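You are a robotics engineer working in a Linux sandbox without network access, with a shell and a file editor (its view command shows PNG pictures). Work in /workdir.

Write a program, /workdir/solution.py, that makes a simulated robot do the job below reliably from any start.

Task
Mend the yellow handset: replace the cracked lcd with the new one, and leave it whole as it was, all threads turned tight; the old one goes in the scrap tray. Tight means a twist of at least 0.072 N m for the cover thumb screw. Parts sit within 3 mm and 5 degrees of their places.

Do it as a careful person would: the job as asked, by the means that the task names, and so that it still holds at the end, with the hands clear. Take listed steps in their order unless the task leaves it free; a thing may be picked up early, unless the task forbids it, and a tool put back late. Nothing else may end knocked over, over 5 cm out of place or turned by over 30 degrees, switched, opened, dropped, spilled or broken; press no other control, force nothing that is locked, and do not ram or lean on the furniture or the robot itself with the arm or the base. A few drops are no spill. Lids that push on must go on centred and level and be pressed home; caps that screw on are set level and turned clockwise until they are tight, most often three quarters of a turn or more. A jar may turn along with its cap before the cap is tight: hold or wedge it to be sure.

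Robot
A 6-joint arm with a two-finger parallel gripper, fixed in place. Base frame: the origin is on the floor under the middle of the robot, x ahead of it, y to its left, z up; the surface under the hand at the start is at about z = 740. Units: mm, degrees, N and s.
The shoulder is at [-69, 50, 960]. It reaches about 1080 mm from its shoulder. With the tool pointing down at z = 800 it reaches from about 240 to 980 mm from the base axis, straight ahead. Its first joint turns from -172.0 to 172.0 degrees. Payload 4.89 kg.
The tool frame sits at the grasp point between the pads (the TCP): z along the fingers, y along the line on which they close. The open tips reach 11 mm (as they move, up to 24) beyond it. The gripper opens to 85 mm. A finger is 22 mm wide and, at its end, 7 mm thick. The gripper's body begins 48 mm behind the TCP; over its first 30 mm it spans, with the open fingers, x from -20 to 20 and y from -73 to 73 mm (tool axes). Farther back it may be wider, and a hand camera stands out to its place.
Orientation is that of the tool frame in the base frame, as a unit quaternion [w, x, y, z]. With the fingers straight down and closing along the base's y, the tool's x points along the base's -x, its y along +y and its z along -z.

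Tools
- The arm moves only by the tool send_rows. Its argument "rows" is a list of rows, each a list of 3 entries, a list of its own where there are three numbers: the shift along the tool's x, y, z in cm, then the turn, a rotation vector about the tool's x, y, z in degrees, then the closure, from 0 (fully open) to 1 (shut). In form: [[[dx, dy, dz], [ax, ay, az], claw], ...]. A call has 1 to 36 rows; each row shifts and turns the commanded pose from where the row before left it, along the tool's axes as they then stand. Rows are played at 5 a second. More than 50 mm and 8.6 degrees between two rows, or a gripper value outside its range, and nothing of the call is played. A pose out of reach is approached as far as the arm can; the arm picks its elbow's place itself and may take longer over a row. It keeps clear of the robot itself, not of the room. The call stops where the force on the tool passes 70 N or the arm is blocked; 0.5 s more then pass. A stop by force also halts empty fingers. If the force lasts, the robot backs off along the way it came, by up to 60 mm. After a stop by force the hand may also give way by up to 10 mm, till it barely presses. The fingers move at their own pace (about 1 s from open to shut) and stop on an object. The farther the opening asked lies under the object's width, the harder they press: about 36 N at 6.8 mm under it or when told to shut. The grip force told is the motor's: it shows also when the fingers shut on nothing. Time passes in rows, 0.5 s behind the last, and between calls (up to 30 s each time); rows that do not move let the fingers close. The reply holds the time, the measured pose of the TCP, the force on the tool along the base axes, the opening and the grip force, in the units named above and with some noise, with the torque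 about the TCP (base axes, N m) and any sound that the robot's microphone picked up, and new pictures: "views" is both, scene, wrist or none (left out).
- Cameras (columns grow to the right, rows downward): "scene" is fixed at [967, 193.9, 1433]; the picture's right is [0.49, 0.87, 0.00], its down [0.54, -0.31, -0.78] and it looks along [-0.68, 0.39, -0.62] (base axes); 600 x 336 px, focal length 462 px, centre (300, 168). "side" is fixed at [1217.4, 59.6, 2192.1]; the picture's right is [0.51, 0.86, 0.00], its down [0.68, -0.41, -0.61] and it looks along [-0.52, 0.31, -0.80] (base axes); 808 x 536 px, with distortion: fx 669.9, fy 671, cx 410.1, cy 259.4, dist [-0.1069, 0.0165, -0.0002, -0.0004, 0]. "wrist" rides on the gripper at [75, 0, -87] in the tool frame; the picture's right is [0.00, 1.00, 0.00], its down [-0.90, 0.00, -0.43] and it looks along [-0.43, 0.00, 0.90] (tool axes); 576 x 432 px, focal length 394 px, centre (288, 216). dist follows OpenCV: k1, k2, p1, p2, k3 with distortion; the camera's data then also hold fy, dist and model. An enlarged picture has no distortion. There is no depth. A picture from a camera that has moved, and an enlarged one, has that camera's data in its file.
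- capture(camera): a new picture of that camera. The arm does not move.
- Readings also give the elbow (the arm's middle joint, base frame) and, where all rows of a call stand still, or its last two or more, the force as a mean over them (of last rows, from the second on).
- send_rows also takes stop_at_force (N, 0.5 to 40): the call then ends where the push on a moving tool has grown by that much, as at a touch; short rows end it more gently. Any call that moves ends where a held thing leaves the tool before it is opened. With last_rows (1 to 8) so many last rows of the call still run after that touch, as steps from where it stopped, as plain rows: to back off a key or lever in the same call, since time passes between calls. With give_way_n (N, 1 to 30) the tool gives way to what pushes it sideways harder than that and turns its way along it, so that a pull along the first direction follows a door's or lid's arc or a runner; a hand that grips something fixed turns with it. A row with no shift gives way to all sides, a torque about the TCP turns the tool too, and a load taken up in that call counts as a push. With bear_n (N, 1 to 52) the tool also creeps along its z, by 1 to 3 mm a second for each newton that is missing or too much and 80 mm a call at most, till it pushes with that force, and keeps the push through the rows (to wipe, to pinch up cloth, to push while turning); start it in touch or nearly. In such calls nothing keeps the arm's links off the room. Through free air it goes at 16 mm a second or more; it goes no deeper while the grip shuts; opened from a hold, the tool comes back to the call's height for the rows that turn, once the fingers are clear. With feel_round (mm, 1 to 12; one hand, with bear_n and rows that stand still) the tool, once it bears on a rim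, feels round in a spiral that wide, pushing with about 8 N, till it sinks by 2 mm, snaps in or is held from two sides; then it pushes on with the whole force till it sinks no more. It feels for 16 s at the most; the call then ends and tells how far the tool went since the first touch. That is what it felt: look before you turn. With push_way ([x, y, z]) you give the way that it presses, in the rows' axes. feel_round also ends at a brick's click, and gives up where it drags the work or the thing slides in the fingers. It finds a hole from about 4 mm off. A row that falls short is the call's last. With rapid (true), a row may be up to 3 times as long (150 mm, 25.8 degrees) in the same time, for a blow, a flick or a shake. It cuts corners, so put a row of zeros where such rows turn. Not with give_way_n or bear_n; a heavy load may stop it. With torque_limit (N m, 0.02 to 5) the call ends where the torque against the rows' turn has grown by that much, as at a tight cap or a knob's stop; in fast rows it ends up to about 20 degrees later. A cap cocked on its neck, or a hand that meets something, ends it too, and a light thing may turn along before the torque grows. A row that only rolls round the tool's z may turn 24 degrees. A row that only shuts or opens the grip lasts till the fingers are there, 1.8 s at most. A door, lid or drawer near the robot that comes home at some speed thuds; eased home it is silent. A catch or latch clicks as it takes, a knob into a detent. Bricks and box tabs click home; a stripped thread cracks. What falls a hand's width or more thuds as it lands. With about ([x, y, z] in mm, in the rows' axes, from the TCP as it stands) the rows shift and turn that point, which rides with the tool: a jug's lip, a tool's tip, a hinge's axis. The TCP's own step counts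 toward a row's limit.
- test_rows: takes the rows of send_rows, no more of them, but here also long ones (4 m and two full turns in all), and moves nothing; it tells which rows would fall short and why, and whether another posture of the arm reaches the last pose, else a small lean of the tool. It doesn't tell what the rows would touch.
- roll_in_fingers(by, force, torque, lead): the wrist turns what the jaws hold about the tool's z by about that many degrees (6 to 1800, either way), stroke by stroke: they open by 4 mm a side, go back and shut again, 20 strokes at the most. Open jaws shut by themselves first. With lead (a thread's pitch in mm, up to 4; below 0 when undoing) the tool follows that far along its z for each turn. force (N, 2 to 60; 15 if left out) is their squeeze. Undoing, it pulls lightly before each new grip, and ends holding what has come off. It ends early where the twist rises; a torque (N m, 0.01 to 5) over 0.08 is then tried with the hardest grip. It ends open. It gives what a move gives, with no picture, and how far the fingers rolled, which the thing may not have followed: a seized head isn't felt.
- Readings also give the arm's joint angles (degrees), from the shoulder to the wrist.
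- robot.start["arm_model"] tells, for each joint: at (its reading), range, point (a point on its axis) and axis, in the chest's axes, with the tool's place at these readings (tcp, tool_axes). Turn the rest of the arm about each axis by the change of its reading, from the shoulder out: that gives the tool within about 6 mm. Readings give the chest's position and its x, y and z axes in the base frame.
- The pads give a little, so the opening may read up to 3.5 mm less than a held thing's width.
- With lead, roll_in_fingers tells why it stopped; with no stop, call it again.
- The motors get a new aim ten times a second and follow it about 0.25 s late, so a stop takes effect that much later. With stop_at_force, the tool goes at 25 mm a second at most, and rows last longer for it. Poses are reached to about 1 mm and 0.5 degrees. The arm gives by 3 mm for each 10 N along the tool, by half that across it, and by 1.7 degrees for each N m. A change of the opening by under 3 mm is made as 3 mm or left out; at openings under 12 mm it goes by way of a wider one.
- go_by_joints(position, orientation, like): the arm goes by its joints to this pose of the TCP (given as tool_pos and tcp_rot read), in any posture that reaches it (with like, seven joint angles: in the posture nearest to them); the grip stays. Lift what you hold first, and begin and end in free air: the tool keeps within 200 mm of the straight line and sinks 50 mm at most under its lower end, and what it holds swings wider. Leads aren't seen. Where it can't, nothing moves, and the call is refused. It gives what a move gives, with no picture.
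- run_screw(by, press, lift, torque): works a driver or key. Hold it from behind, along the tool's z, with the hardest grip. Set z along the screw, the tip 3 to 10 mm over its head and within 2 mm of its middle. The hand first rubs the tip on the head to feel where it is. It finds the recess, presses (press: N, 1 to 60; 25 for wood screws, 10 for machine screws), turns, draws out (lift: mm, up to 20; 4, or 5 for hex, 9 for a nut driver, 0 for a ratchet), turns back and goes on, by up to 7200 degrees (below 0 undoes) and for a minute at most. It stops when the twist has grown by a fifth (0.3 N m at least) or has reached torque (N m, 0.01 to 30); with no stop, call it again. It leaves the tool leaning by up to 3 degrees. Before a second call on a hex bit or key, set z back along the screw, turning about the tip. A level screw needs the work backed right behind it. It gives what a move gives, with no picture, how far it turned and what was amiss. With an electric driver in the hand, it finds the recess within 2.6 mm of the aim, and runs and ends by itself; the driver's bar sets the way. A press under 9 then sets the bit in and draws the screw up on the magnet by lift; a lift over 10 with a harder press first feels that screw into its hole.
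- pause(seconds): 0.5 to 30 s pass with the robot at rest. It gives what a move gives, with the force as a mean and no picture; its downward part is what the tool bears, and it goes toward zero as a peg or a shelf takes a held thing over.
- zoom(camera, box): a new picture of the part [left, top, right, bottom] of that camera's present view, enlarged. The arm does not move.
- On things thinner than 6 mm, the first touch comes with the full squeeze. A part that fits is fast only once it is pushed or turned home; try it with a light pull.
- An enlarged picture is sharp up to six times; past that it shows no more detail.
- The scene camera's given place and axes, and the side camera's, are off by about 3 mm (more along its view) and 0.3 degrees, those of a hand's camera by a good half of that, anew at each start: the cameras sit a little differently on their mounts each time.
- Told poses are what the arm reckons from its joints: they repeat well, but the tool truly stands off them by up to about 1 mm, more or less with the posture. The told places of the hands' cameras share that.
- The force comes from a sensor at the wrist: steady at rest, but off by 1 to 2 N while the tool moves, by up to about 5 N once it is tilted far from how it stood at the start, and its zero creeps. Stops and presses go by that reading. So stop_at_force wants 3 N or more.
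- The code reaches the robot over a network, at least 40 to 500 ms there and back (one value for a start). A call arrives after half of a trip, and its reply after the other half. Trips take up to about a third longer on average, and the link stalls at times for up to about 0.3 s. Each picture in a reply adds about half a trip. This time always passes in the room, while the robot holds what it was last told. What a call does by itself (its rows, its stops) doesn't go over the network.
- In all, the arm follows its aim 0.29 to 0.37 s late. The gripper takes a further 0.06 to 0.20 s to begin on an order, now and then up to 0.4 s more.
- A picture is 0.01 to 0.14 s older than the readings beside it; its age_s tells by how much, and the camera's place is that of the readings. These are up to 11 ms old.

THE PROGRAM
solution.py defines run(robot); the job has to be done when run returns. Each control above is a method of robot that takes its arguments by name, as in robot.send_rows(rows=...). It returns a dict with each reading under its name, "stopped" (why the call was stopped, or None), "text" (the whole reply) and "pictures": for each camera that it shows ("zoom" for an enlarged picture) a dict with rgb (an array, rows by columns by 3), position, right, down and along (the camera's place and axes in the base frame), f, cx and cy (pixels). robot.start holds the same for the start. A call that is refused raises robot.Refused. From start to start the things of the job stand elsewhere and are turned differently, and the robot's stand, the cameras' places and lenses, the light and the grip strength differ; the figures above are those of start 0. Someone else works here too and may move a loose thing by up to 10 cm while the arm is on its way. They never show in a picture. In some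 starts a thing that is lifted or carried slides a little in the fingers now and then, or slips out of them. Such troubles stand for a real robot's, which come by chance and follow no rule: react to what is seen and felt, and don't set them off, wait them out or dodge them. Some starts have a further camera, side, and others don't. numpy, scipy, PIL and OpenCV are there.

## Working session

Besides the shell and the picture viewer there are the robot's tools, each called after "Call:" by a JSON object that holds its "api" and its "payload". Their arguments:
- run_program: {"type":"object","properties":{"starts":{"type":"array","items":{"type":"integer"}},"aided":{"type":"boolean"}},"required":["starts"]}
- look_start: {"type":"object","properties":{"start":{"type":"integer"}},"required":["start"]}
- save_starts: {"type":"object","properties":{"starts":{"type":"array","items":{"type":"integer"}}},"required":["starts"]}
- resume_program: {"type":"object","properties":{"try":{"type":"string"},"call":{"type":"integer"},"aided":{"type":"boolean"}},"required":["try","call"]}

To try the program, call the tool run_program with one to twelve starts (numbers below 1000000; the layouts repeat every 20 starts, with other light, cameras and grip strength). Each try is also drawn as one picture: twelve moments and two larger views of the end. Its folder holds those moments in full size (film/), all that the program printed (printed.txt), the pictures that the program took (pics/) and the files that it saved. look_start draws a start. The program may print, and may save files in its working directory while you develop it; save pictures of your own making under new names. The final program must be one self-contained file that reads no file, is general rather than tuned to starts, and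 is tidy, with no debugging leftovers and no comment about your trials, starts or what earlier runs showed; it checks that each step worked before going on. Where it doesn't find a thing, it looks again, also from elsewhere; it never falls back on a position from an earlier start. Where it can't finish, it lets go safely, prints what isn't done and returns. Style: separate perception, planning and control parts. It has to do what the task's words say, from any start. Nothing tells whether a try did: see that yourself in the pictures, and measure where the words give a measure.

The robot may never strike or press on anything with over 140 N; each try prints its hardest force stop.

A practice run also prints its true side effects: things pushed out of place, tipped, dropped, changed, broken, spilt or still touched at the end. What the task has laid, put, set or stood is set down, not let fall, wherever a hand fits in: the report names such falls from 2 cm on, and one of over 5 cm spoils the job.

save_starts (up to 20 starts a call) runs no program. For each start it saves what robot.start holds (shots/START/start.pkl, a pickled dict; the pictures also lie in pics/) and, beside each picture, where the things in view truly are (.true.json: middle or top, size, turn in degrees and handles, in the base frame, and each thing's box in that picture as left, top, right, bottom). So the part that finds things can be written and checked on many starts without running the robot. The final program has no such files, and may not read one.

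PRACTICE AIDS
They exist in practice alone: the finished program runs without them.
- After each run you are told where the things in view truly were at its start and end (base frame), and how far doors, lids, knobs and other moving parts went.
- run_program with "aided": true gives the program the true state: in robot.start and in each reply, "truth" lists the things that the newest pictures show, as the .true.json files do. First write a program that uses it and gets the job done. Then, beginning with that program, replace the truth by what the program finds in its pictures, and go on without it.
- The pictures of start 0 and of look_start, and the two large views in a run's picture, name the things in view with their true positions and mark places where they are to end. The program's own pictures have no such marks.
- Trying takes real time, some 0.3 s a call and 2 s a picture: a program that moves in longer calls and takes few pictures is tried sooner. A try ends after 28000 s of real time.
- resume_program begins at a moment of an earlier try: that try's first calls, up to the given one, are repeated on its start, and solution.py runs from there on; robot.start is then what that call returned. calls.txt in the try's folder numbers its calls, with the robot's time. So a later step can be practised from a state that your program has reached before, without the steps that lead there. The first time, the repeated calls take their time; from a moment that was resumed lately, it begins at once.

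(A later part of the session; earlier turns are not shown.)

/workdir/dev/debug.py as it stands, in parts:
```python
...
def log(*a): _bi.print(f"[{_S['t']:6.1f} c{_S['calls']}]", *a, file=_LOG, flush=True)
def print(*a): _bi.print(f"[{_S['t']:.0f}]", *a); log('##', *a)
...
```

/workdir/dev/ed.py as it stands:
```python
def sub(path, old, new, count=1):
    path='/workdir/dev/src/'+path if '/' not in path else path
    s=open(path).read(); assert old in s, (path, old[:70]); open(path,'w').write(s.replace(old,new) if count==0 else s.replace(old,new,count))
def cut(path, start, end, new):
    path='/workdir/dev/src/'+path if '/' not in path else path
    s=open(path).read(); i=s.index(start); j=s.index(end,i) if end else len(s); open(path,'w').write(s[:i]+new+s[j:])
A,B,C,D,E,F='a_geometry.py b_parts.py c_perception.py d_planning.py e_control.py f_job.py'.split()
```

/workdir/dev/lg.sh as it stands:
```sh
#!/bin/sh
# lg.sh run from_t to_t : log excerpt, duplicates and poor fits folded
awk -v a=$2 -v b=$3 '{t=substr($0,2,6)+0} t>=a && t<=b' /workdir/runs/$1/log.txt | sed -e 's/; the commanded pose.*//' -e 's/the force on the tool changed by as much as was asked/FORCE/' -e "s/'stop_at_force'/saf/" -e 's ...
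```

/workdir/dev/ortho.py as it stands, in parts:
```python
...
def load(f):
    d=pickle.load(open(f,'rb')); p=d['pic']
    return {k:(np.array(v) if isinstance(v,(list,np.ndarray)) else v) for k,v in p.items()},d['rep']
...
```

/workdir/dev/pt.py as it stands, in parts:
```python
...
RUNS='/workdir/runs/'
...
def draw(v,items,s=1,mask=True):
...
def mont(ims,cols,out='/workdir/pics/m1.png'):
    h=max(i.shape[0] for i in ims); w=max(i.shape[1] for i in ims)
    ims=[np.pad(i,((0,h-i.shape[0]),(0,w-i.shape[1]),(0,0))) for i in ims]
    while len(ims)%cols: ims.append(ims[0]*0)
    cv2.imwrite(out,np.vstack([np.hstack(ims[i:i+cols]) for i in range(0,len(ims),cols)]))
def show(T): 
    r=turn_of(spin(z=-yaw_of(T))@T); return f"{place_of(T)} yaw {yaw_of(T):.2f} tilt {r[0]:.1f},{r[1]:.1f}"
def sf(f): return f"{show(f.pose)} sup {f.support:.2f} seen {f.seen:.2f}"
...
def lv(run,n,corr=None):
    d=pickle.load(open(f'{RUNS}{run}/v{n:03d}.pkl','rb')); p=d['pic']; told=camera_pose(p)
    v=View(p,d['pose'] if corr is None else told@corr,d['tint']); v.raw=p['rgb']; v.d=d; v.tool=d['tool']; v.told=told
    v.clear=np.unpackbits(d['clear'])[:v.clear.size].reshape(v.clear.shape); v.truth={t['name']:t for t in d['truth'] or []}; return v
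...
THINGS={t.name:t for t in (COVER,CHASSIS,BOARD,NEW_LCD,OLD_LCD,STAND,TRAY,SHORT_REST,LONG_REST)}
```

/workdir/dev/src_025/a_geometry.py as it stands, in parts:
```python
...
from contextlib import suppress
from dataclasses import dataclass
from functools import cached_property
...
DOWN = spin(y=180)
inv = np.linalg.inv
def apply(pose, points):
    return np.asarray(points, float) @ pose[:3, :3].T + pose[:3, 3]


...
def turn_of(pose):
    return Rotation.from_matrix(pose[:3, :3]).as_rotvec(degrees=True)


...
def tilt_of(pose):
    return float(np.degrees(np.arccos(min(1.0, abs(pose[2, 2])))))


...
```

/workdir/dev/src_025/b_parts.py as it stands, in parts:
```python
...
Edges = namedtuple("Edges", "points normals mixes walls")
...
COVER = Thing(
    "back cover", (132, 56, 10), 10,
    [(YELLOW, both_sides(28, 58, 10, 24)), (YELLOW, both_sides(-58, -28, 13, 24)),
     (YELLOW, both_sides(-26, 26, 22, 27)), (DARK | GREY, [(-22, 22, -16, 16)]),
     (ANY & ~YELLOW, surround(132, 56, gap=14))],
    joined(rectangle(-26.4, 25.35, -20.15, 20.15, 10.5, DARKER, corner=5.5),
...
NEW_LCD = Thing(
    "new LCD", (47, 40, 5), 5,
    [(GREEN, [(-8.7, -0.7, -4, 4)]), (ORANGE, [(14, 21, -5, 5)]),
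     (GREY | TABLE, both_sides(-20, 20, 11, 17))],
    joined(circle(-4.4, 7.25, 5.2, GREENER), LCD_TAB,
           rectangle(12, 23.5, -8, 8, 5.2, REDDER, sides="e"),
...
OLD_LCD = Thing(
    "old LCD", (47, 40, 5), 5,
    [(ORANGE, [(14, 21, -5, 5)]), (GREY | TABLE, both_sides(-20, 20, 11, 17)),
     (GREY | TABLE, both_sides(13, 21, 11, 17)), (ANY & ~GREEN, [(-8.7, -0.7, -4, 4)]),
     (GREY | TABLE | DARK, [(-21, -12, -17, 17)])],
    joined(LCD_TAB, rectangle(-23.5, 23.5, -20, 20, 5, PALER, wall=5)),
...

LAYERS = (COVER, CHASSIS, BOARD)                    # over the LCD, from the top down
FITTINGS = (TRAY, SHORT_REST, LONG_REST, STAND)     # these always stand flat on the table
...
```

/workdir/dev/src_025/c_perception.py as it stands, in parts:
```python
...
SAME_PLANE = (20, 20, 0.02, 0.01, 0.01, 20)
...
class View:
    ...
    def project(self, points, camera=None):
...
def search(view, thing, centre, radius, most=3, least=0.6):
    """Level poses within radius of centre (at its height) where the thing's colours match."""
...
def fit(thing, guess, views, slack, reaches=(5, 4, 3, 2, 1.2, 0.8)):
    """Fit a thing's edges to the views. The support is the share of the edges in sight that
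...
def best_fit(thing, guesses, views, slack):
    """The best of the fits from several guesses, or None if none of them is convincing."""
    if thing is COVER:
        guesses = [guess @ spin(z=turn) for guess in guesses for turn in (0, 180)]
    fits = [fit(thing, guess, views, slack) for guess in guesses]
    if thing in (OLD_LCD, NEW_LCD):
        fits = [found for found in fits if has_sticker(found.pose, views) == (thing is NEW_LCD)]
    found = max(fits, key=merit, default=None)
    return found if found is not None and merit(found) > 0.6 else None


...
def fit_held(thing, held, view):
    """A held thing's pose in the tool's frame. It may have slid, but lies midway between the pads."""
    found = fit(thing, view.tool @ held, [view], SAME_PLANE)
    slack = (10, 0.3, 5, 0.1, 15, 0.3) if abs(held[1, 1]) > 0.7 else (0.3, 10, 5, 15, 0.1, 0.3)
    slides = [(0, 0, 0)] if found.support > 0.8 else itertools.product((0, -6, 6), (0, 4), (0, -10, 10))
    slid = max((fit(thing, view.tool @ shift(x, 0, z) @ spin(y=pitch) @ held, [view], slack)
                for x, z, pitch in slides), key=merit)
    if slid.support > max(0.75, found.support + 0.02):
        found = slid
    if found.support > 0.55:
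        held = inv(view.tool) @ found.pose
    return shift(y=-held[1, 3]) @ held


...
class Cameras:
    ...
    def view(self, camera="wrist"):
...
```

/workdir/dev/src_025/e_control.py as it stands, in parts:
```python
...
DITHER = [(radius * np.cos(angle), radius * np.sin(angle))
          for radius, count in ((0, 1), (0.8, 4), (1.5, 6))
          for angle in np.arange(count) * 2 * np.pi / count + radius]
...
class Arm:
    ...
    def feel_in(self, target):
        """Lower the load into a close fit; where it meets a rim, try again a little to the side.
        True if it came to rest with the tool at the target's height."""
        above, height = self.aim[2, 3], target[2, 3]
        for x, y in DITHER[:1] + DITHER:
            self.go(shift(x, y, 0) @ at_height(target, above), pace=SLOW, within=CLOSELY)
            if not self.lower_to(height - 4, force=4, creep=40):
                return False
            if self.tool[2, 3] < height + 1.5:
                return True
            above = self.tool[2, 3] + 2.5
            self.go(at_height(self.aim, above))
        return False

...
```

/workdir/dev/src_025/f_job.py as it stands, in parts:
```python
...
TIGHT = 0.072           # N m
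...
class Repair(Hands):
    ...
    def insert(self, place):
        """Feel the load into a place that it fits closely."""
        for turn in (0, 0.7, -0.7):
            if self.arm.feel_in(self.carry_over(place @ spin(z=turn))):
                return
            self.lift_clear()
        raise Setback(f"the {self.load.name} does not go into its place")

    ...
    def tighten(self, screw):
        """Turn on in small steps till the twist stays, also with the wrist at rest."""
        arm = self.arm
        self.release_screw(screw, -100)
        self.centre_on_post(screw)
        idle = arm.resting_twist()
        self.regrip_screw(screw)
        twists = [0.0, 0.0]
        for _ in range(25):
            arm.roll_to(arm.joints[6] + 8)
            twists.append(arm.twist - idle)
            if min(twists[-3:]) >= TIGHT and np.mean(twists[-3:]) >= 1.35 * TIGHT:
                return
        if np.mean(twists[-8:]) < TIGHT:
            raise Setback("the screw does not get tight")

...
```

```bash
cd /workdir; sh dev/lg.sh 025_start4 484 560 0.75 | cut -c1-130 | grep -v " r1 " | head -24; echo ...;  sh dev/lg.sh 025_start4 540 720 0.75 | cut -c1-130 | grep -E "held|feel_in|##|locate|confirm" ; echo; sh dev/lg.sh 025_start4 735 800 0.75 | cut -c1-150 | grep -v "fit " | head -40
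```

```text
[ 484.1 c215] p=[362.6 504.4 811.5] e=[-0.2 -0.2 0.1] 0.2 r10 j6=45.6 F=[-0.4, 0.2, 0.1] Tz=0.02 gap=40.0 ff=25.0 
[ 484.1 c215] > check_load
[ 485.1 c216] view v049 wrist
[ 485.1 c216] fit new LCD ['v049'] [362.66 504.66 787.81] y-0.05 t-0.0,-0.1 sup 0.78 seen 0.61
[ 485.1 c216] fit new LCD ['v049'] [362.85 504.63 788.01] y0.10 t-0.0,-2.7 sup 0.91 seen 0.62
[ 485.1 c216] fit new LCD ['v049'] [362.9 504.63 787.95] y0.10 t-0.0,-2.7 sup 0.91 seen 0.62
[ 485.1 c216] fit new LCD ['v049'] [362.82 504.64 788.05] y0.10 t0.0,-2.6 sup 0.91 seen 0.62
[ 485.1 c216] fit new LCD ['v049'] [362.93 504.62 787.89] y0.12 t-0.0,-2.7 sup 0.91 seen 0.62
[ 485.1 c216] fit new LCD ['v049'] [362.99 504.62 787.81] y0.12 t-0.0,-2.8 sup 0.91 seen 0.62
[ 485.1 c216] fit new LCD ['v049'] [362.88 504.63 787.96] y0.11 t-0.0,-2.7 sup 0.91 seen 0.62
[ 485.1 c216] fit new LCD ['v049'] [362.84 504.63 788.03] y0.10 t0.0,-2.6 sup 0.91 seen 0.62
[ 485.1 c216] fit new LCD ['v049'] [362.96 504.62 787.84] y0.12 t-0.0,-2.8 sup 0.91 seen 0.62
[ 485.1 c216] fit new LCD ['v049'] [362.91 504.63 787.93] y0.12 t0.0,-2.7 sup 0.91 seen 0.62
[ 485.1 c216] fit new LCD ['v049'] [362.85 504.63 788. ] y0.10 t-0.0,-2.7 sup 0.91 seen 0.62
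[ 485.1 c216] fit new LCD ['v049'] [362.93 504.62 787.89] y0.12 t-0.0,-2.8 sup 0.91 seen 0.62
[ 485.1 c216] < held [-0.38 0. 23.49] y-0.10 t0.0,-3.2
[ 485.1 c216] > feel_in [363.65 504.58 784.19] y-0.05 t0.0,3.2
[ 493.4 c218] p=[363.2 504.8 785.7] e=[-0.5 0.3 5.5] 0.1 r33 {saf: 4} j6=44.9 F=[0.4, -0.4, 0.3] Tz=0.02 gap=40.0 ff=24.9 stopped 
[ 497.5 c221] p=[363.1 505. 785.9] e=[-0.6 0.5 5.7] 0.1 r10 {saf: 4} j6=44.9 F=[0.1, 0.3, 0.5] Tz=0.02 gap=40.0 ff=25.2 stopped in
[ 501.9 c225] p=[364.3 505.3 787.8] e=[0.1 0.1 7.6] 0.1 r10 {saf: 4} j6=44.7 F=[-0.8, -0.2, 0.4] Tz=0.0 gap=40.0 ff=25.3 stopped i
[ 506.5 c228] p=[363.5 505.2 785.8] e=[0.5 0.1 5.6] 0.1 r12 {saf: 4} j6=44.8 F=[-0.3, 0.5, 1.0] Tz=0.03 gap=40.0 ff=25.6 stopped i
[ 511.0 c232] p=[362.7 503.5 788.8] e=[-0.4 -0.5 8.6] -0.3 r10 {saf: 4} j6=45.3 F=[-0.5, 0.1, 0.5] Tz=0.01 gap=40.0 ff=25.5 stoppe
[ 516.6 c236] p=[364.4 504.5 785.9] e=[0.2 0.5 5.7] 0.2 r13 {saf: 4} j6=44.5 F=[-0.5, 0.2, -0.4] Tz=0.01 gap=40.0 ff=25.8 stopped 
[ 520.1 c239] p=[363.8 506.3 788.8] e=[0. 0.2 8.6] 0.2 r10 {saf: 4} j6=44.7 F=[-0.1, -0.2, 0.8] Tz=0.0 gap=40.0 ff=25.5 stopped in
...
[ 543.5 c257] < feel_in False 
[ 550.9 c260] < held [ 0.29 0. 23.05] y-0.09 t-0.0,-0.2
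[ 550.9 c260] > feel_in [363.06 504.59 783.77] y0.66 t-0.0,0.2
[ 604.9 c297] < feel_in False 
[ 612.5 c300] < held [-0.18 0. 23.19] y-0.24 t-0.0,-3.2
[ 612.5 c300] > feel_in [363.84 504.58 783.89] y-0.89 t-0.0,3.2
[ 669.2 c340] < feel_in False 
[ 674.2 c341] ## While fitting the new LCD: the new LCD does not go into its place.
[ 679.7 c344] < held [ 0.23 0. 23.12] y-0.13 t0.0,-0.3
[ 687.5 c348] > locate new LCD
[ 692.8 c352] < locate [497.05 392.37 739.73] y-0.06 t0.0,-0.0 truth [497.0, 392.0, 742.0] y0.0 t0
[ 695.9 c353] > confirm new LCD
[ 697.0 c354] < confirm [497.27 392.84 739.73] y-0.04 t0.0,-0.0 truth [497.0, 392.0, 742.0] y0.0 t0
[ 709.5 c359] < held [ 0.71 0. 23.47] y-0.05 t0.0,-0.0
[ 713.9 c361] < held [ 0.71 0. 23.34] y-0.06 t0.0,-1.9
[ 713.9 c361] > feel_in [364.21 504.59 784.02] y-0.01 t0.0,1.9

[ 736.1 c372] p=[320.5 340.2 846.7] e=[ 0.1 -0.6 -1. ] 0.1 r4 j6=33.7 F=[-0.6, -0.1, -0.6] Tz=-0.01 gap=84.7 ff=0.0 
[ 737.1 c373] view v061 wrist
[ 737.1 c373] < locate [331.94 300.94 739.71] y0.35 t0.0,0.0 truth [332.0, 301.0, 742.0] y0.0 t0
[ 737.1 c373] > plan_grip main board [331.94 300.94 739.71] y0.35 t0.0,0.0 0.05352980079349476
[ 737.1 c373] < plan_grip Grip([ 0. 0. 21.87] y-0.00 t0.0,-0.0 w46 o57) truth [332.0, 301.0, 742.0] y0.0 t0
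[ 737.1 c373] > pick main board Grip([ 0. 0. 21.87] y-0.00 t0.0,-0.0 w46 o57)
[ 740.5 c374] p=[332.6 301.1 790.7] e=[ 0.7 0.2 -0.9] 0.1 r4 j6=27.9 F=[0.2, -0.4, 0.1] Tz=0.01 gap=57.0 ff=0.0 
[ 740.5 c374] > confirm main board
[ 741.5 c375] view v062 wrist
[ 741.5 c375] < confirm [332.09 301.18 739.7 ] y0.24 t0.0,0.0 truth [332.0, 301.0, 742.0] y0.0 t0
[ 743.1 c376] p=[332.8 301.2 775.3] e=[ 0.7 0. -0.3] 0.2 r3 j6=28.0 F=[-0.3, 0.0, 0.4] Tz=0.0 gap=57.0 ff=0.0 
[ 745.5 c377] p=[332.7 301.2 760.5] e=[ 0.6 0. -1.1] 0.2 r8 {saf: 4} j6=28.0 F=[-0.4, 0.4, 0.3] Tz=0.0 gap=57.0 ff=0.1 
[ 747.5 c378] p=[332.6 301.1 761.7] e=[ 0.5 -0.1 0.1] 0.3 r1 j6=28.0 F=[-0.9, -0.8, 2.9] Tz=-0.02 gap=45.9 ff=28.4 
[ 747.5 c378] > lift_clear
[ 753.1 c379] p=[332.3 301.2 783. ] e=[ 0.2 0. -0.7] 0.3 r24 {saf: 4.5} j6=28.1 F=[0.1, -0.3, -0.3] Tz=-0.01 gap=45.9 ff=29.1 
[ 753.1 c379] > check_load
[ 754.1 c380] view v063 wrist
[ 754.1 c380] < held [ 0.72 0. 22.01] y0.01 t-0.0,0.0
[ 754.1 c380] > insert [340.21 504.57 765.72] y0.05 t0.0,0.0
[ 756.7 c381] p=[337.6 425.3 809.8] e=[ -3.3 -79.3 0.1] 0.5 r14 j6=41.1 F=[-0.4, -0.3, 0.1] Tz=0.0 gap=38.9 ff=0.0 stopped in row 9: the held thing le
[ 756.7 c381] ## While fitting the main board: it slipped out of the fingers.
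[ 756.7 c381] === STATE c381 step 9
[ 756.7 c381] > make_safe
[ 756.7 c381] > let_go
[ 757.9 c382] p=[337.5 425.4 809.6] e=[-0.1 0.1 -0.2] -0.0 r1 j6=41.1 F=[0.0, -0.4, -0.2] Tz=-0.01 gap=50.0 ff=0.0 
[ 759.5 c383] p=[337.5 425.4 840. ] e=[-0.2 0. 0.2] -0.0 r4 j6=41.1 F=[0.1, -0.4, -0.1] Tz=-0.01 gap=50.0 ff=0.0 
[ 759.5 c383] > put_in main board
[ 759.5 c383] > locate main board
[ 761.6 c384] p=[326.2 385.8 847.8] e=[0.4 0.7 0.1] 0.0 r3 j6=38.3 F=[-0.1, 0.4, 0.4] Tz=0.01 gap=84.7 ff=0.0 
[ 762.6 c385] view v064 wrist
[ 764.2 c386] p=[324.9 466.2 848. ] e=[-0.1 1.1 0.3] 0.0 r4 j6=45.4 F=[-0.1, 0.3, 0.2] Tz=0.0 gap=84.7 ff=0.1 
[ 765.2 c387] view v065 wrist
[ 767.3 c388] p=[331.4 348. 847.8] e=[-0. 0.8 0.1] 0.0 r5 j6=34.3 F=[-0.2, 0.1, 0.3] Tz=0.01 gap=84.7 ff=0.0 
[ 768.3 c389] view v066 wrist
[ 770.0 c390] p=[330.8 428. 847.5] e=[-0.6 0.8 -0.2] 0.0 r4 j6=42.3 F=[0.0, 0.0, 0.4] Tz=0.01 gap=84.7 ff=0.1 
[ 771.0 c391] view v067 wrist
[ 771.0 c391] < locate [335.47 385.69 750.29] y-1.56 t0.2,0.2 truth [335.0, 386.0, 753.0] y-1.0 t0
[ 771.0 c391] > plan_grip main board [335.47 385.69 750.29] y-1.56 t0.2,0.2 0.05352980079349476
[ 771.0 c391] < plan_grip Grip([ 0. 0. 21.87] y-0.00 t0.0,-0.0 w46 o57) truth [335.0, 386.0, 753.0] y-1.0 t0
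[ 771.0 c391] > pick main board Grip([ 0. 0. 21.87] y-0.00 t0.0,-0.0 w46 o57)
```

```bash
cd /workdir; cat > dev/t8.py <<'EOF'
exec(open('/workdir/dev/pt.py').read())
import re
NAMES={'back cover':'handset back cover','chassis':'handset chassis','new LCD':'new lcd','main board':'handset main board','old LCD':'cracked lcd'}
MID={'back cover':5,'chassis':7,'new LCD':2.5,'main board':2.3,'old LCD':2.5}
for run in sys.argv[1:]:
    L=open(f'{RUNS}{run}/log.txt').read().split('\n'); last=None; out=[]
    for l in L:
        m=re.search(r'view v(\d+)',l)
        if m: last=int(m[1])
        if '< held' in l and last:
            d=pickle.load(open(f'{RUNS}{run}/v{last:03d}.pkl','rb')); last=None
            if not d['load'] or 'screw' in d['load'][0]: continue
            name,held=d['load']; t={t['name']:t for t in d['truth'] or []}.get(NAMES[name])
            nums=[float(x) for x in re.findall(r'-?\d+\.?\d*',l.split('< held')[1])]
            if t is None: out.append(f'{name[:5]} ?'); continue
            c=apply(inv(d['tool']),t['centre'])-apply(held,(0,0,MID[name]))
            dx,dz,dp=nums[0]-held[0,3],nums[2]-held[2,3],nums[5]-turn_of(held@DOWN)[1]
            flag=abs(c[0])>1.6 or abs(c[2])>1.6 or abs(dx)>1.2 or abs(dz)>1 or abs(dp)>1 or abs(t['tilt']-tilt_of(d['tool']@held))>1.5
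            if flag: print(run,l[:14],name,'true change x %.1f z %.1f tilt %s (believed %.1f) | est change x %.1f z %.1f pitch %.1f'%(c[0],c[2],t['tilt'],tilt_of(d['tool']@held),dx,dz,dp))
EOF
python dev/t8.py 024_start0 024_start13 025_start{1,2,3,4,5,6,7,8,9,10,11,12}
```

```text
024_start0 [ 457.4 c217]  new LCD true change x -0.3 z -0.2 tilt 2 (believed 0.1) | est change x 0.0 z 0.0 pitch 0.0
024_start13 [ 537.1 c234]  new LCD true change x 0.3 z -0.7 tilt 0 (believed 0.4) | est change x 0.3 z -0.4 pitch -1.9
025_start2 [ 471.5 c210]  new LCD true change x 1.1 z 0.1 tilt 22 (believed 22.1) | est change x 1.3 z 0.0 pitch 0.0
025_start2 [ 475.7 c212]  new LCD true change x -0.3 z 0.2 tilt 0 (believed 0.4) | est change x -0.5 z 0.4 pitch -1.6
025_start3 [ 449.4 c191]  old LCD true change x 0.2 z -0.4 tilt 0 (believed 0.1) | est change x 1.4 z -1.6 pitch -0.7
025_start4 [ 485.1 c216]  new LCD true change x 0.7 z -0.7 tilt 1 (believed 0.1) | est change x -0.2 z -0.2 pitch -2.5
025_start4 [ 550.9 c260]  new LCD true change x 1.0 z -0.3 tilt 4 (believed 0.4) | est change x 0.7 z -0.4 pitch 3.0
025_start4 [ 612.5 c300]  new LCD true change x -0.0 z 0.3 tilt 0 (believed 0.2) | est change x -0.5 z 0.1 pitch -3.0
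025_start4 [ 679.7 c344]  new LCD true change x 0.6 z 0.3 tilt 3 (believed 0.2) | est change x 0.4 z -0.1 pitch 2.9
025_start4 [ 713.9 c361]  new LCD true change x 0.7 z 0.2 tilt 0 (believed 0.4) | est change x -0.0 z -0.1 pitch -1.9
025_start5 [ 438.5 c189]  old LCD true change x 0.5 z -0.5 tilt 0 (believed 0.1) | est change x 1.3 z -1.1 pitch -5.6
025_start5 [ 443.1 c191]  old LCD true change x -0.8 z 1.1 tilt 5 (believed 0.1) | est change x -0.5 z 0.3 pitch 4.3
025_start5 [ 490.4 c212]  new LCD true change x -0.7 z 0.6 tilt 1 (believed 0.3) | est change x -0.5 z 0.5 pitch -1.4
025_start6 [ 499.0 c209]  new LCD true change x -0.9 z 0.5 tilt 29 (believed 30.7) | est change x -0.5 z 0.3 pitch -0.1
025_start6 [ 502.6 c211]  new LCD true change x -0.7 z 0.5 tilt 1 (believed 0.1) | est change x -0.0 z -0.0 pitch 1.3
025_start7 [ 448.6 c210]  new LCD true change x 0.1 z -0.3 tilt 0 (believed 0.0) | est change x -0.6 z 0.7 pitch -1.9
025_start9 [ 448.8 c204]  new LCD true change x -0.1 z 0.8 tilt 0 (believed 0.4) | est change x -0.2 z 0.1 pitch -1.5
025_start10 [ 483.0 c215]  new LCD true change x 1.3 z -2.3 tilt 4 (believed 0.3) | est change x 0.1 z -1.0 pitch 4.1
025_start10 [ 489.4 c218]  new LCD true change x 0.7 z -0.8 tilt 1 (believed 0.2) | est change x 0.1 z 0.0 pitch 4.1
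```

```bash
cd /workdir; for r in 025_start{1,2,3,4,5,6,7,8,9,10,11,12}; do echo -n "$r: "; awk '/> feel_in/{f=1;n=0} f&&/stop_at_force/{n++; l=$0} /< feel_in/{f=0; match(l,/e=\[[^]]*\]/); s=substr(l,RSTART+3,RLENGTH-4); split(s,w," "); printf "%d(%.1f) ", n, w[3]-4}' runs/$r/log.txt; echo; done;  sh dev/lg.sh 025_start4 550 605 0.75 | cut -c1-110 | grep saf
```

```text
025_start1: 1(-0.4) 1(-0.3) 2(0.3) 6(-0.3) 1(-0.1) 1(-0.3) 1(0.6) 1(0.5) 
025_start2: 1(0.0) 1(-0.3) 2(1.1) 1(0.0) 2(0.3) 1(-0.4) 1(0.5) 1(0.7) 
025_start3: 1(-0.5) 1(0.0) 1(-0.1) 1(0.1) 1(0.0) 1(0.3) 1(0.0) 1(0.5) 
025_start4: 1(-0.2) 1(0.0) 12(4.8) 12(4.2) 12(5.1) 1(1.1) 1(0.3) 1(0.4) 1(-0.2) 1(0.2) 1(0.2) 
025_start5: 1(-0.5) 1(-0.5) 8(0.3) 1(0.4) 1(0.0) 1(-0.4) 1(0.6) 1(0.2) 
025_start6: 1(-0.1) 1(-0.1) 1(0.1) 1(-0.2) 1(0.4) 1(-0.1) 1(0.2) 2(0.4) 
025_start7: 1(0.0) 1(-0.6) 1(0.5) 3(0.1) 1(0.5) 1(-0.1) 1(0.3) 1(0.6) 
025_start8: 1(-0.3) 1(0.5) 4(1.1) 1(0.0) 1(0.5) 1(0.1) 1(0.4) 2(0.5) 
025_start9: 1(0.1) 1(0.2) 1(0.7) 1(0.0) 1(0.3) 1(-0.1) 1(0.0) 1(0.2) 
025_start10: 1(0.1) 1(0.1) 2(0.4) 1(-0.1) 1(0.4) 1(-0.4) 1(0.7) 1(0.1) 
025_start11: 1(-0.7) 1(0.1) 9(0.4) 1(-0.1) 1(-0.1) 1(0.8) 1(0.5) 5(0.3) 
025_start12: 1(0.0) 1(-0.6) 2(0.1) 1(-0.5) 1(0.0) 1(-0.3) 1(0.6) 4(0.2) 
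[ 558.9 c262] p=[363.2 505.3 786.8] e=[0.1 0.7 7. ] -0.3 r33 {saf: 4} j6=45.3 F=[-0.6, -0.1, 0.5] Tz=0.0 gap=4
[ 563.0 c265] p=[362.9 505.3 786.9] e=[-0.1 0.7 7.1] -0.3 r11 {saf: 4} j6=45.3 F=[-1.0, 0.2, 0.9] Tz=0.0 gap=4
[ 566.7 c268] p=[364.1 505.7 787.7] e=[0.5 0.5 7.9] -0.3 r11 {saf: 4} j6=45.3 F=[0.3, 0.2, 0.5] Tz=0.0 gap=40.
[ 570.9 c271] p=[363. 505.4 786.7] e=[0.5 0.2 6.9] -0.3 r12 {saf: 4} j6=45.4 F=[-0.2, 0.2, 0.8] Tz=-0.01 gap=4
[ 575.0 c274] p=[363.1 504.7 786.3] e=[0.6 0.7 6.5] -0.3 r11 {saf: 4} j6=45.3 F=[-0.5, 0.9, -0.2] Tz=-0.02 gap
[ 579.6 c278] p=[363.4 503.6 787.4] e=[-0.2 -0.4 7.6] -0.2 r11 {saf: 4} j6=45.2 F=[-0.6, 0.1, 0.4] Tz=0.0 gap=
[ 583.8 c281] p=[363.5 505.2 786.9] e=[ 0.3 -0.9 7.1] -0.2 r12 {saf: 4} j6=45.4 F=[-0.4, -0.2, 0.1] Tz=-0.01 g
[ 588.0 c284] p=[362.6 505. 786.1] e=[ 0.8 -0.5 6.3] -0.2 r11 {saf: 4} j6=45.4 F=[0.1, 0.1, -0.2] Tz=-0.01 gap
[ 591.7 c287] p=[361.6 503.6 787.6] e=[-0.1 -0.4 7.8] -0.2 r10 {saf: 4} j6=45.3 F=[0.2, 0.3, 0.3] Tz=0.0 gap=4
[ 595.7 c290] p=[362.7 503.1 787.7] e=[-0.2 0. 7.9] -0.2 r12 {saf: 4} j6=45.2 F=[-0.5, 0.2, 0.6] Tz=0.01 gap=4
[ 599.8 c293] p=[364.7 503.7 787.7] e=[ 0.4 -0.1 7.9] -0.2 r12 {saf: 4} j6=45.1 F=[0.1, 0.6, 0.7] Tz=0.0 gap=4
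[ 603.9 c296] p=[364.6 504.9 788. ] e=[ 0.2 -0.3 8.2] -0.2 r12 {saf: 4} j6=45.2 F=[-0.4, -0.2, 0.5] Tz=0.0 gap
```

```bash
cd /workdir; cat > dev/t9.py <<'EOF'
exec(open('/workdir/dev/pt.py').read())
ims=[]
for run,n in [('025_start4',49),('025_start5',None),('025_start7',None)]:
    if n is None:
        import re
        L=open(f'{RUNS}{run}/log.txt').read().split('\n'); k=[i for i,l in enumerate(L) if l.startswith('[ 438.5' if '5' in run[-1] else '[ 448.6') and 'view' in l][0]; n=int(re.search(r'v(\d+)',L[k].split('view')[1])[1])
    v=lv(run,n); th=THINGS[v.d['load'][0]]; held=v.d['load'][1]
    f=fit(th,v.tool@held,[v],SAME_PLANE); h=fit_held(th,held,v); print(sf(f), show(h@DOWN))
    for T in (f.pose,v.tool@h):
        im=draw(v,[(th,T)],3,mask=False); c=(v.project(apply(T,(0,0,5))[None])[0]*3).astype(int)
        ims.append(im[max(0,c[1]-260):c[1]+260,c[0]-310:c[0]+310])
mont([ims[i] for i in (0,2,4,1,3,5)],3)
EOF
python dev/t9.py
```

```text
[362.66 504.66 787.81] yaw -0.05 tilt -0.0,-0.1 sup 0.78 seen 0.61 [-0.38  0.   23.49] yaw -0.10 tilt 0.0,-3.2
[463.66 505.54 787.02] yaw -0.20 tilt -0.1,-0.0 sup 0.82 seen 0.45 [ 1.44  0.   22.2 ] yaw 0.01 tilt 0.0,-5.6
[262.11 605.14 787.23] yaw -0.01 tilt 0.0,-0.0 sup 0.78 seen 0.61 [-0.65  0.   23.9 ] yaw -0.08 tilt 0.0,-1.9
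```

View /workdir/pics/m1.png

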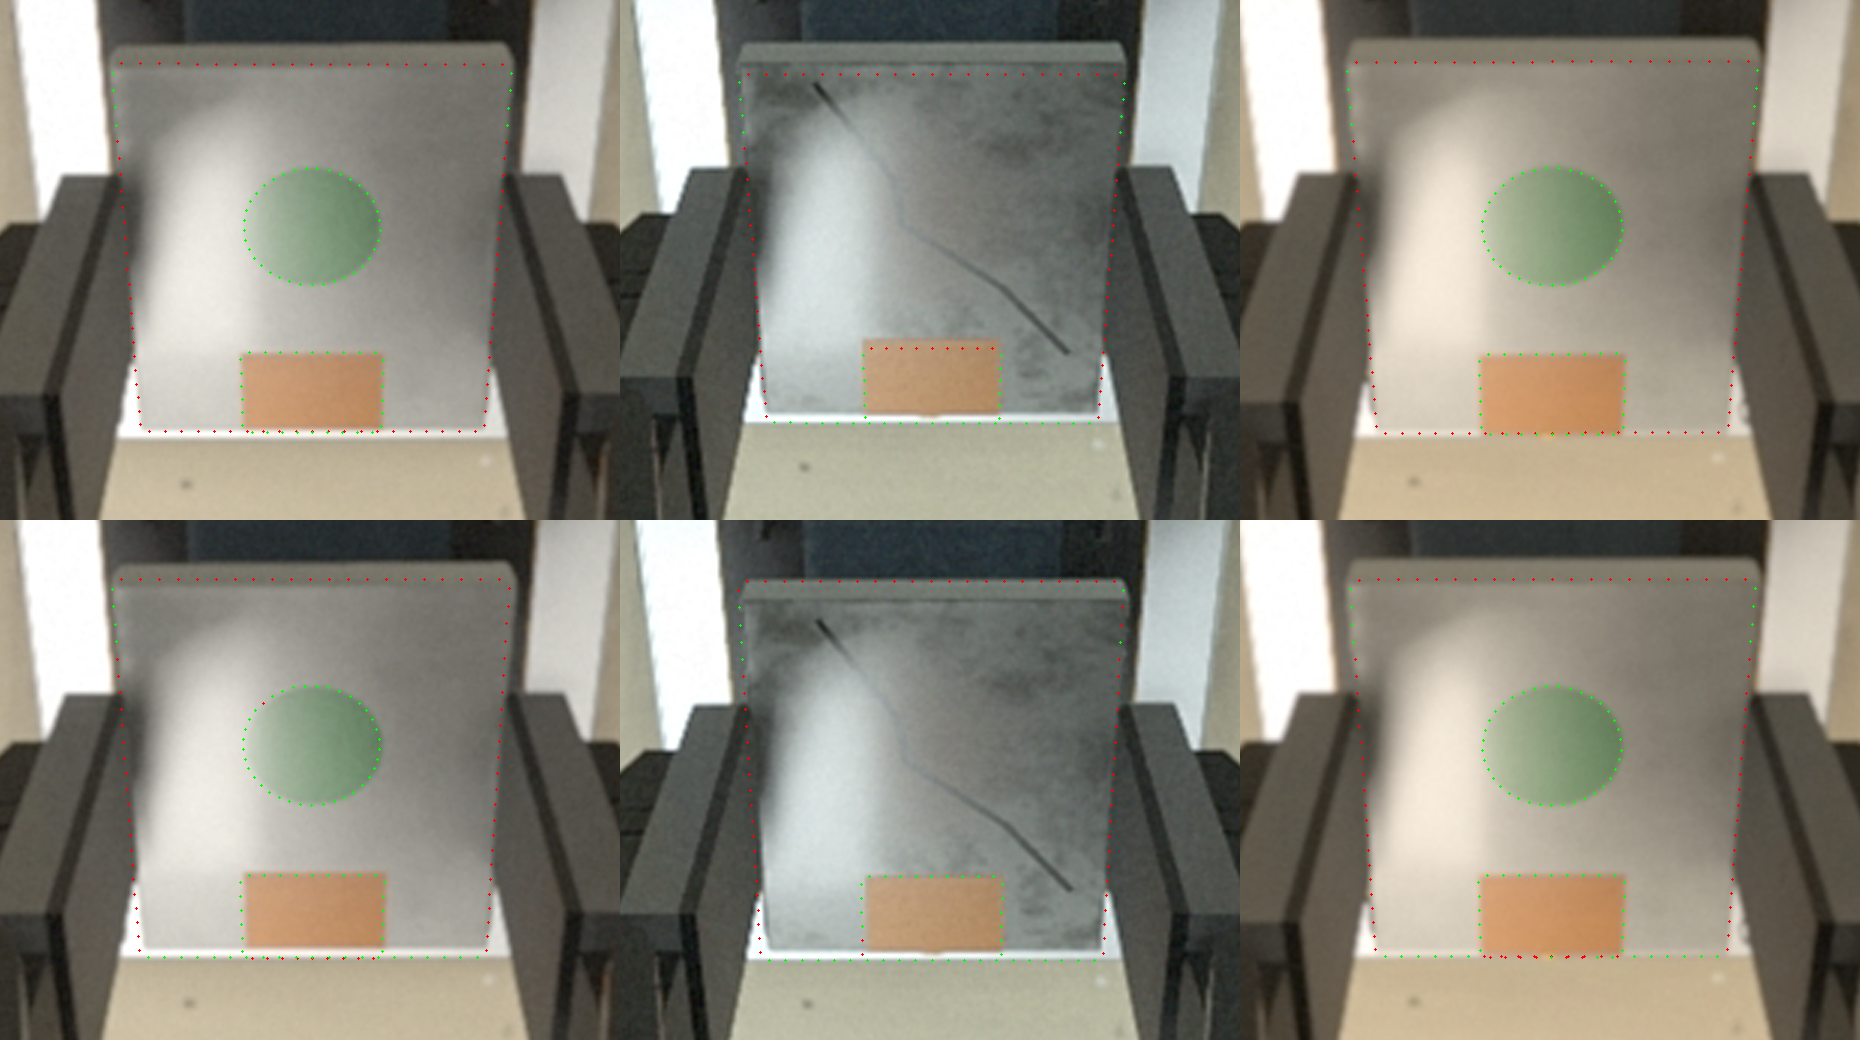

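```bash
cd /workdir; python - <<'EOF'
exec(open('/workdir/dev/ed.py').read())
sub(A,"from dataclasses import dataclass","from dataclasses import dataclass, replace")
sub(C,'''    found = fit(thing, view.tool @ held, [view], SAME_PLANE)
    slack =''','''    if thing in LCDS:       # their grey outline is easily mistaken for what lies behind it
        thing = replace(thing, edges=Edges(*(column[thing.edges.walls == 0] for column in thing.edges)))
    found = fit(thing, view.tool @ held, [view], SAME_PLANE)
    slack =''')
sub(C,"found.support + 0.02","found.support + 0.05")
sub(C,"if thing in (OLD_LCD, NEW_LCD):","if thing in LCDS:")
sub(B,"LAYERS = (COVER","LCDS = (OLD_LCD, NEW_LCD)\nLAYERS = (COVER")
sub(E,"for radius, count in ((0, 1), (0.8, 4), (1.5, 6))","for radius, count in ((0, 1), (0.7, 5), (1.4, 7))")
sub(E,"height + 1.5:","height + 1.9:")
sub(F,"for turn in (0, 0.7, -0.7):","for turn in (0, 0.4, -0.4):")
sub(F,"if min(twists[-3:]) >= TIGHT and np.mean(twists[-3:]) >= 1.35 * TIGHT:","if min(twists[-1], np.median(twists[-3:])) >= 1.4 * TIGHT:")
EOF
python - <<'EOF'
exec(open('/workdir/dev/pt.py').read())
import re,glob
for run in sorted(glob.glob(RUNS+'025_*')):
    run=run.split('/')[-1]; out=[]
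    for f in sorted(glob.glob(f'{RUNS}{run}/v*.pkl')):
        d=pickle.load(open(f,'rb'))
        if d['load'] and 'LCD' in d['load'][0]:
            v=lv(run,int(f[-7:-4])); th=THINGS[d['load'][0]]; h0=d['load'][1]
            if not out or out[-1][0]!=th.name[0]: base=h0
            h=fit_held(th,base,v); r=turn_of(h@DOWN); out.append(f"{th.name[0]}({h[0,3]:.1f},{h[2,3]-base[2,3]:.1f},p{r[1]:.1f})")
    print(run[4:],' '.join(out))
EOF
```

```text
start1 o(-0.5,-0.0,p-0.0) o(-0.5,-0.0,p-0.0) n(0.0,-0.0,p-0.0) n(-0.0,-0.0,p-0.0)
start10 o(-0.2,-0.0,p-0.0) o(-0.2,-0.0,p-0.0) n(-13.4,-1.2,p0.0) n(-13.2,-1.4,p0.0) n(0.4,0.4,p0.0) n(0.1,1.0,p0.0)
start11 o(-0.5,-0.0,p-0.0) o(-0.5,-0.0,p-0.0) n(-3.9,-0.0,p-0.0) n(-3.9,-0.0,p-0.0) n(-4.7,0.0,p-0.0) n(-4.1,0.0,p-0.0)
start12 o(-0.7,-0.0,p-0.0) o(-0.7,-0.0,p-0.0) n(0.1,-0.0,p-0.0) n(0.1,-0.0,p-0.0)
start2 o(0.1,-0.0,p-0.0) o(0.1,-0.0,p-0.0) n(5.1,0.0,p0.0) n(5.1,0.0,p0.0)
start3 o(0.1,-0.0,p-0.0) o(0.1,-0.0,p-0.0) n(-0.3,-0.0,p-0.0) n(-0.3,-0.0,p-0.0)
start4 o(-0.6,-0.0,p-0.0) o(-0.5,-0.0,p-0.0) n(-0.3,-0.0,p-0.0) n(-0.3,-0.0,p0.0) n(-0.3,-0.0,p-0.0) n(-0.3,-0.0,p-0.0) n(-0.4,-0.0,p-0.0) n(0.3,-0.0,p-0.0) n(0.5,-0.0,p-0.0)
start5 o(0.2,-0.0,p-0.0) o(0.3,-0.0,p-0.0) n(-0.2,0.0,p0.0) n(-0.1,0.0,p0.0) n(-2.9,-0.0,p-0.0) n(-3.4,0.0,p-0.0)
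start6 o(-0.6,-0.0,p-0.0) o(-0.5,-0.0,p-0.0) n(0.1,-0.0,p-0.0) n(0.1,-0.0,p-0.0) n(4.8,-0.0,p-0.0) n(4.8,0.0,p-0.0)
start7 o(-0.8,-0.0,p-0.0) o(-0.8,-0.0,p-0.0) n(-0.0,-0.0,p-0.0) n(0.0,-0.0,p-0.0)
start8 n(0.1,-0.0,p-0.0) n(0.1,-0.0,p-0.0) o(0.1,-0.0,p-0.0) o(0.1,-0.0,p-0.0) n(0.1,-0.0,p-0.0) n(0.2,-0.0,p-0.0)
start9 o(-0.8,-0.0,p-0.0) o(-0.9,-0.0,p-0.0) n(-0.4,-0.0,p-0.0) n(-0.3,0.0,p0.0)
```

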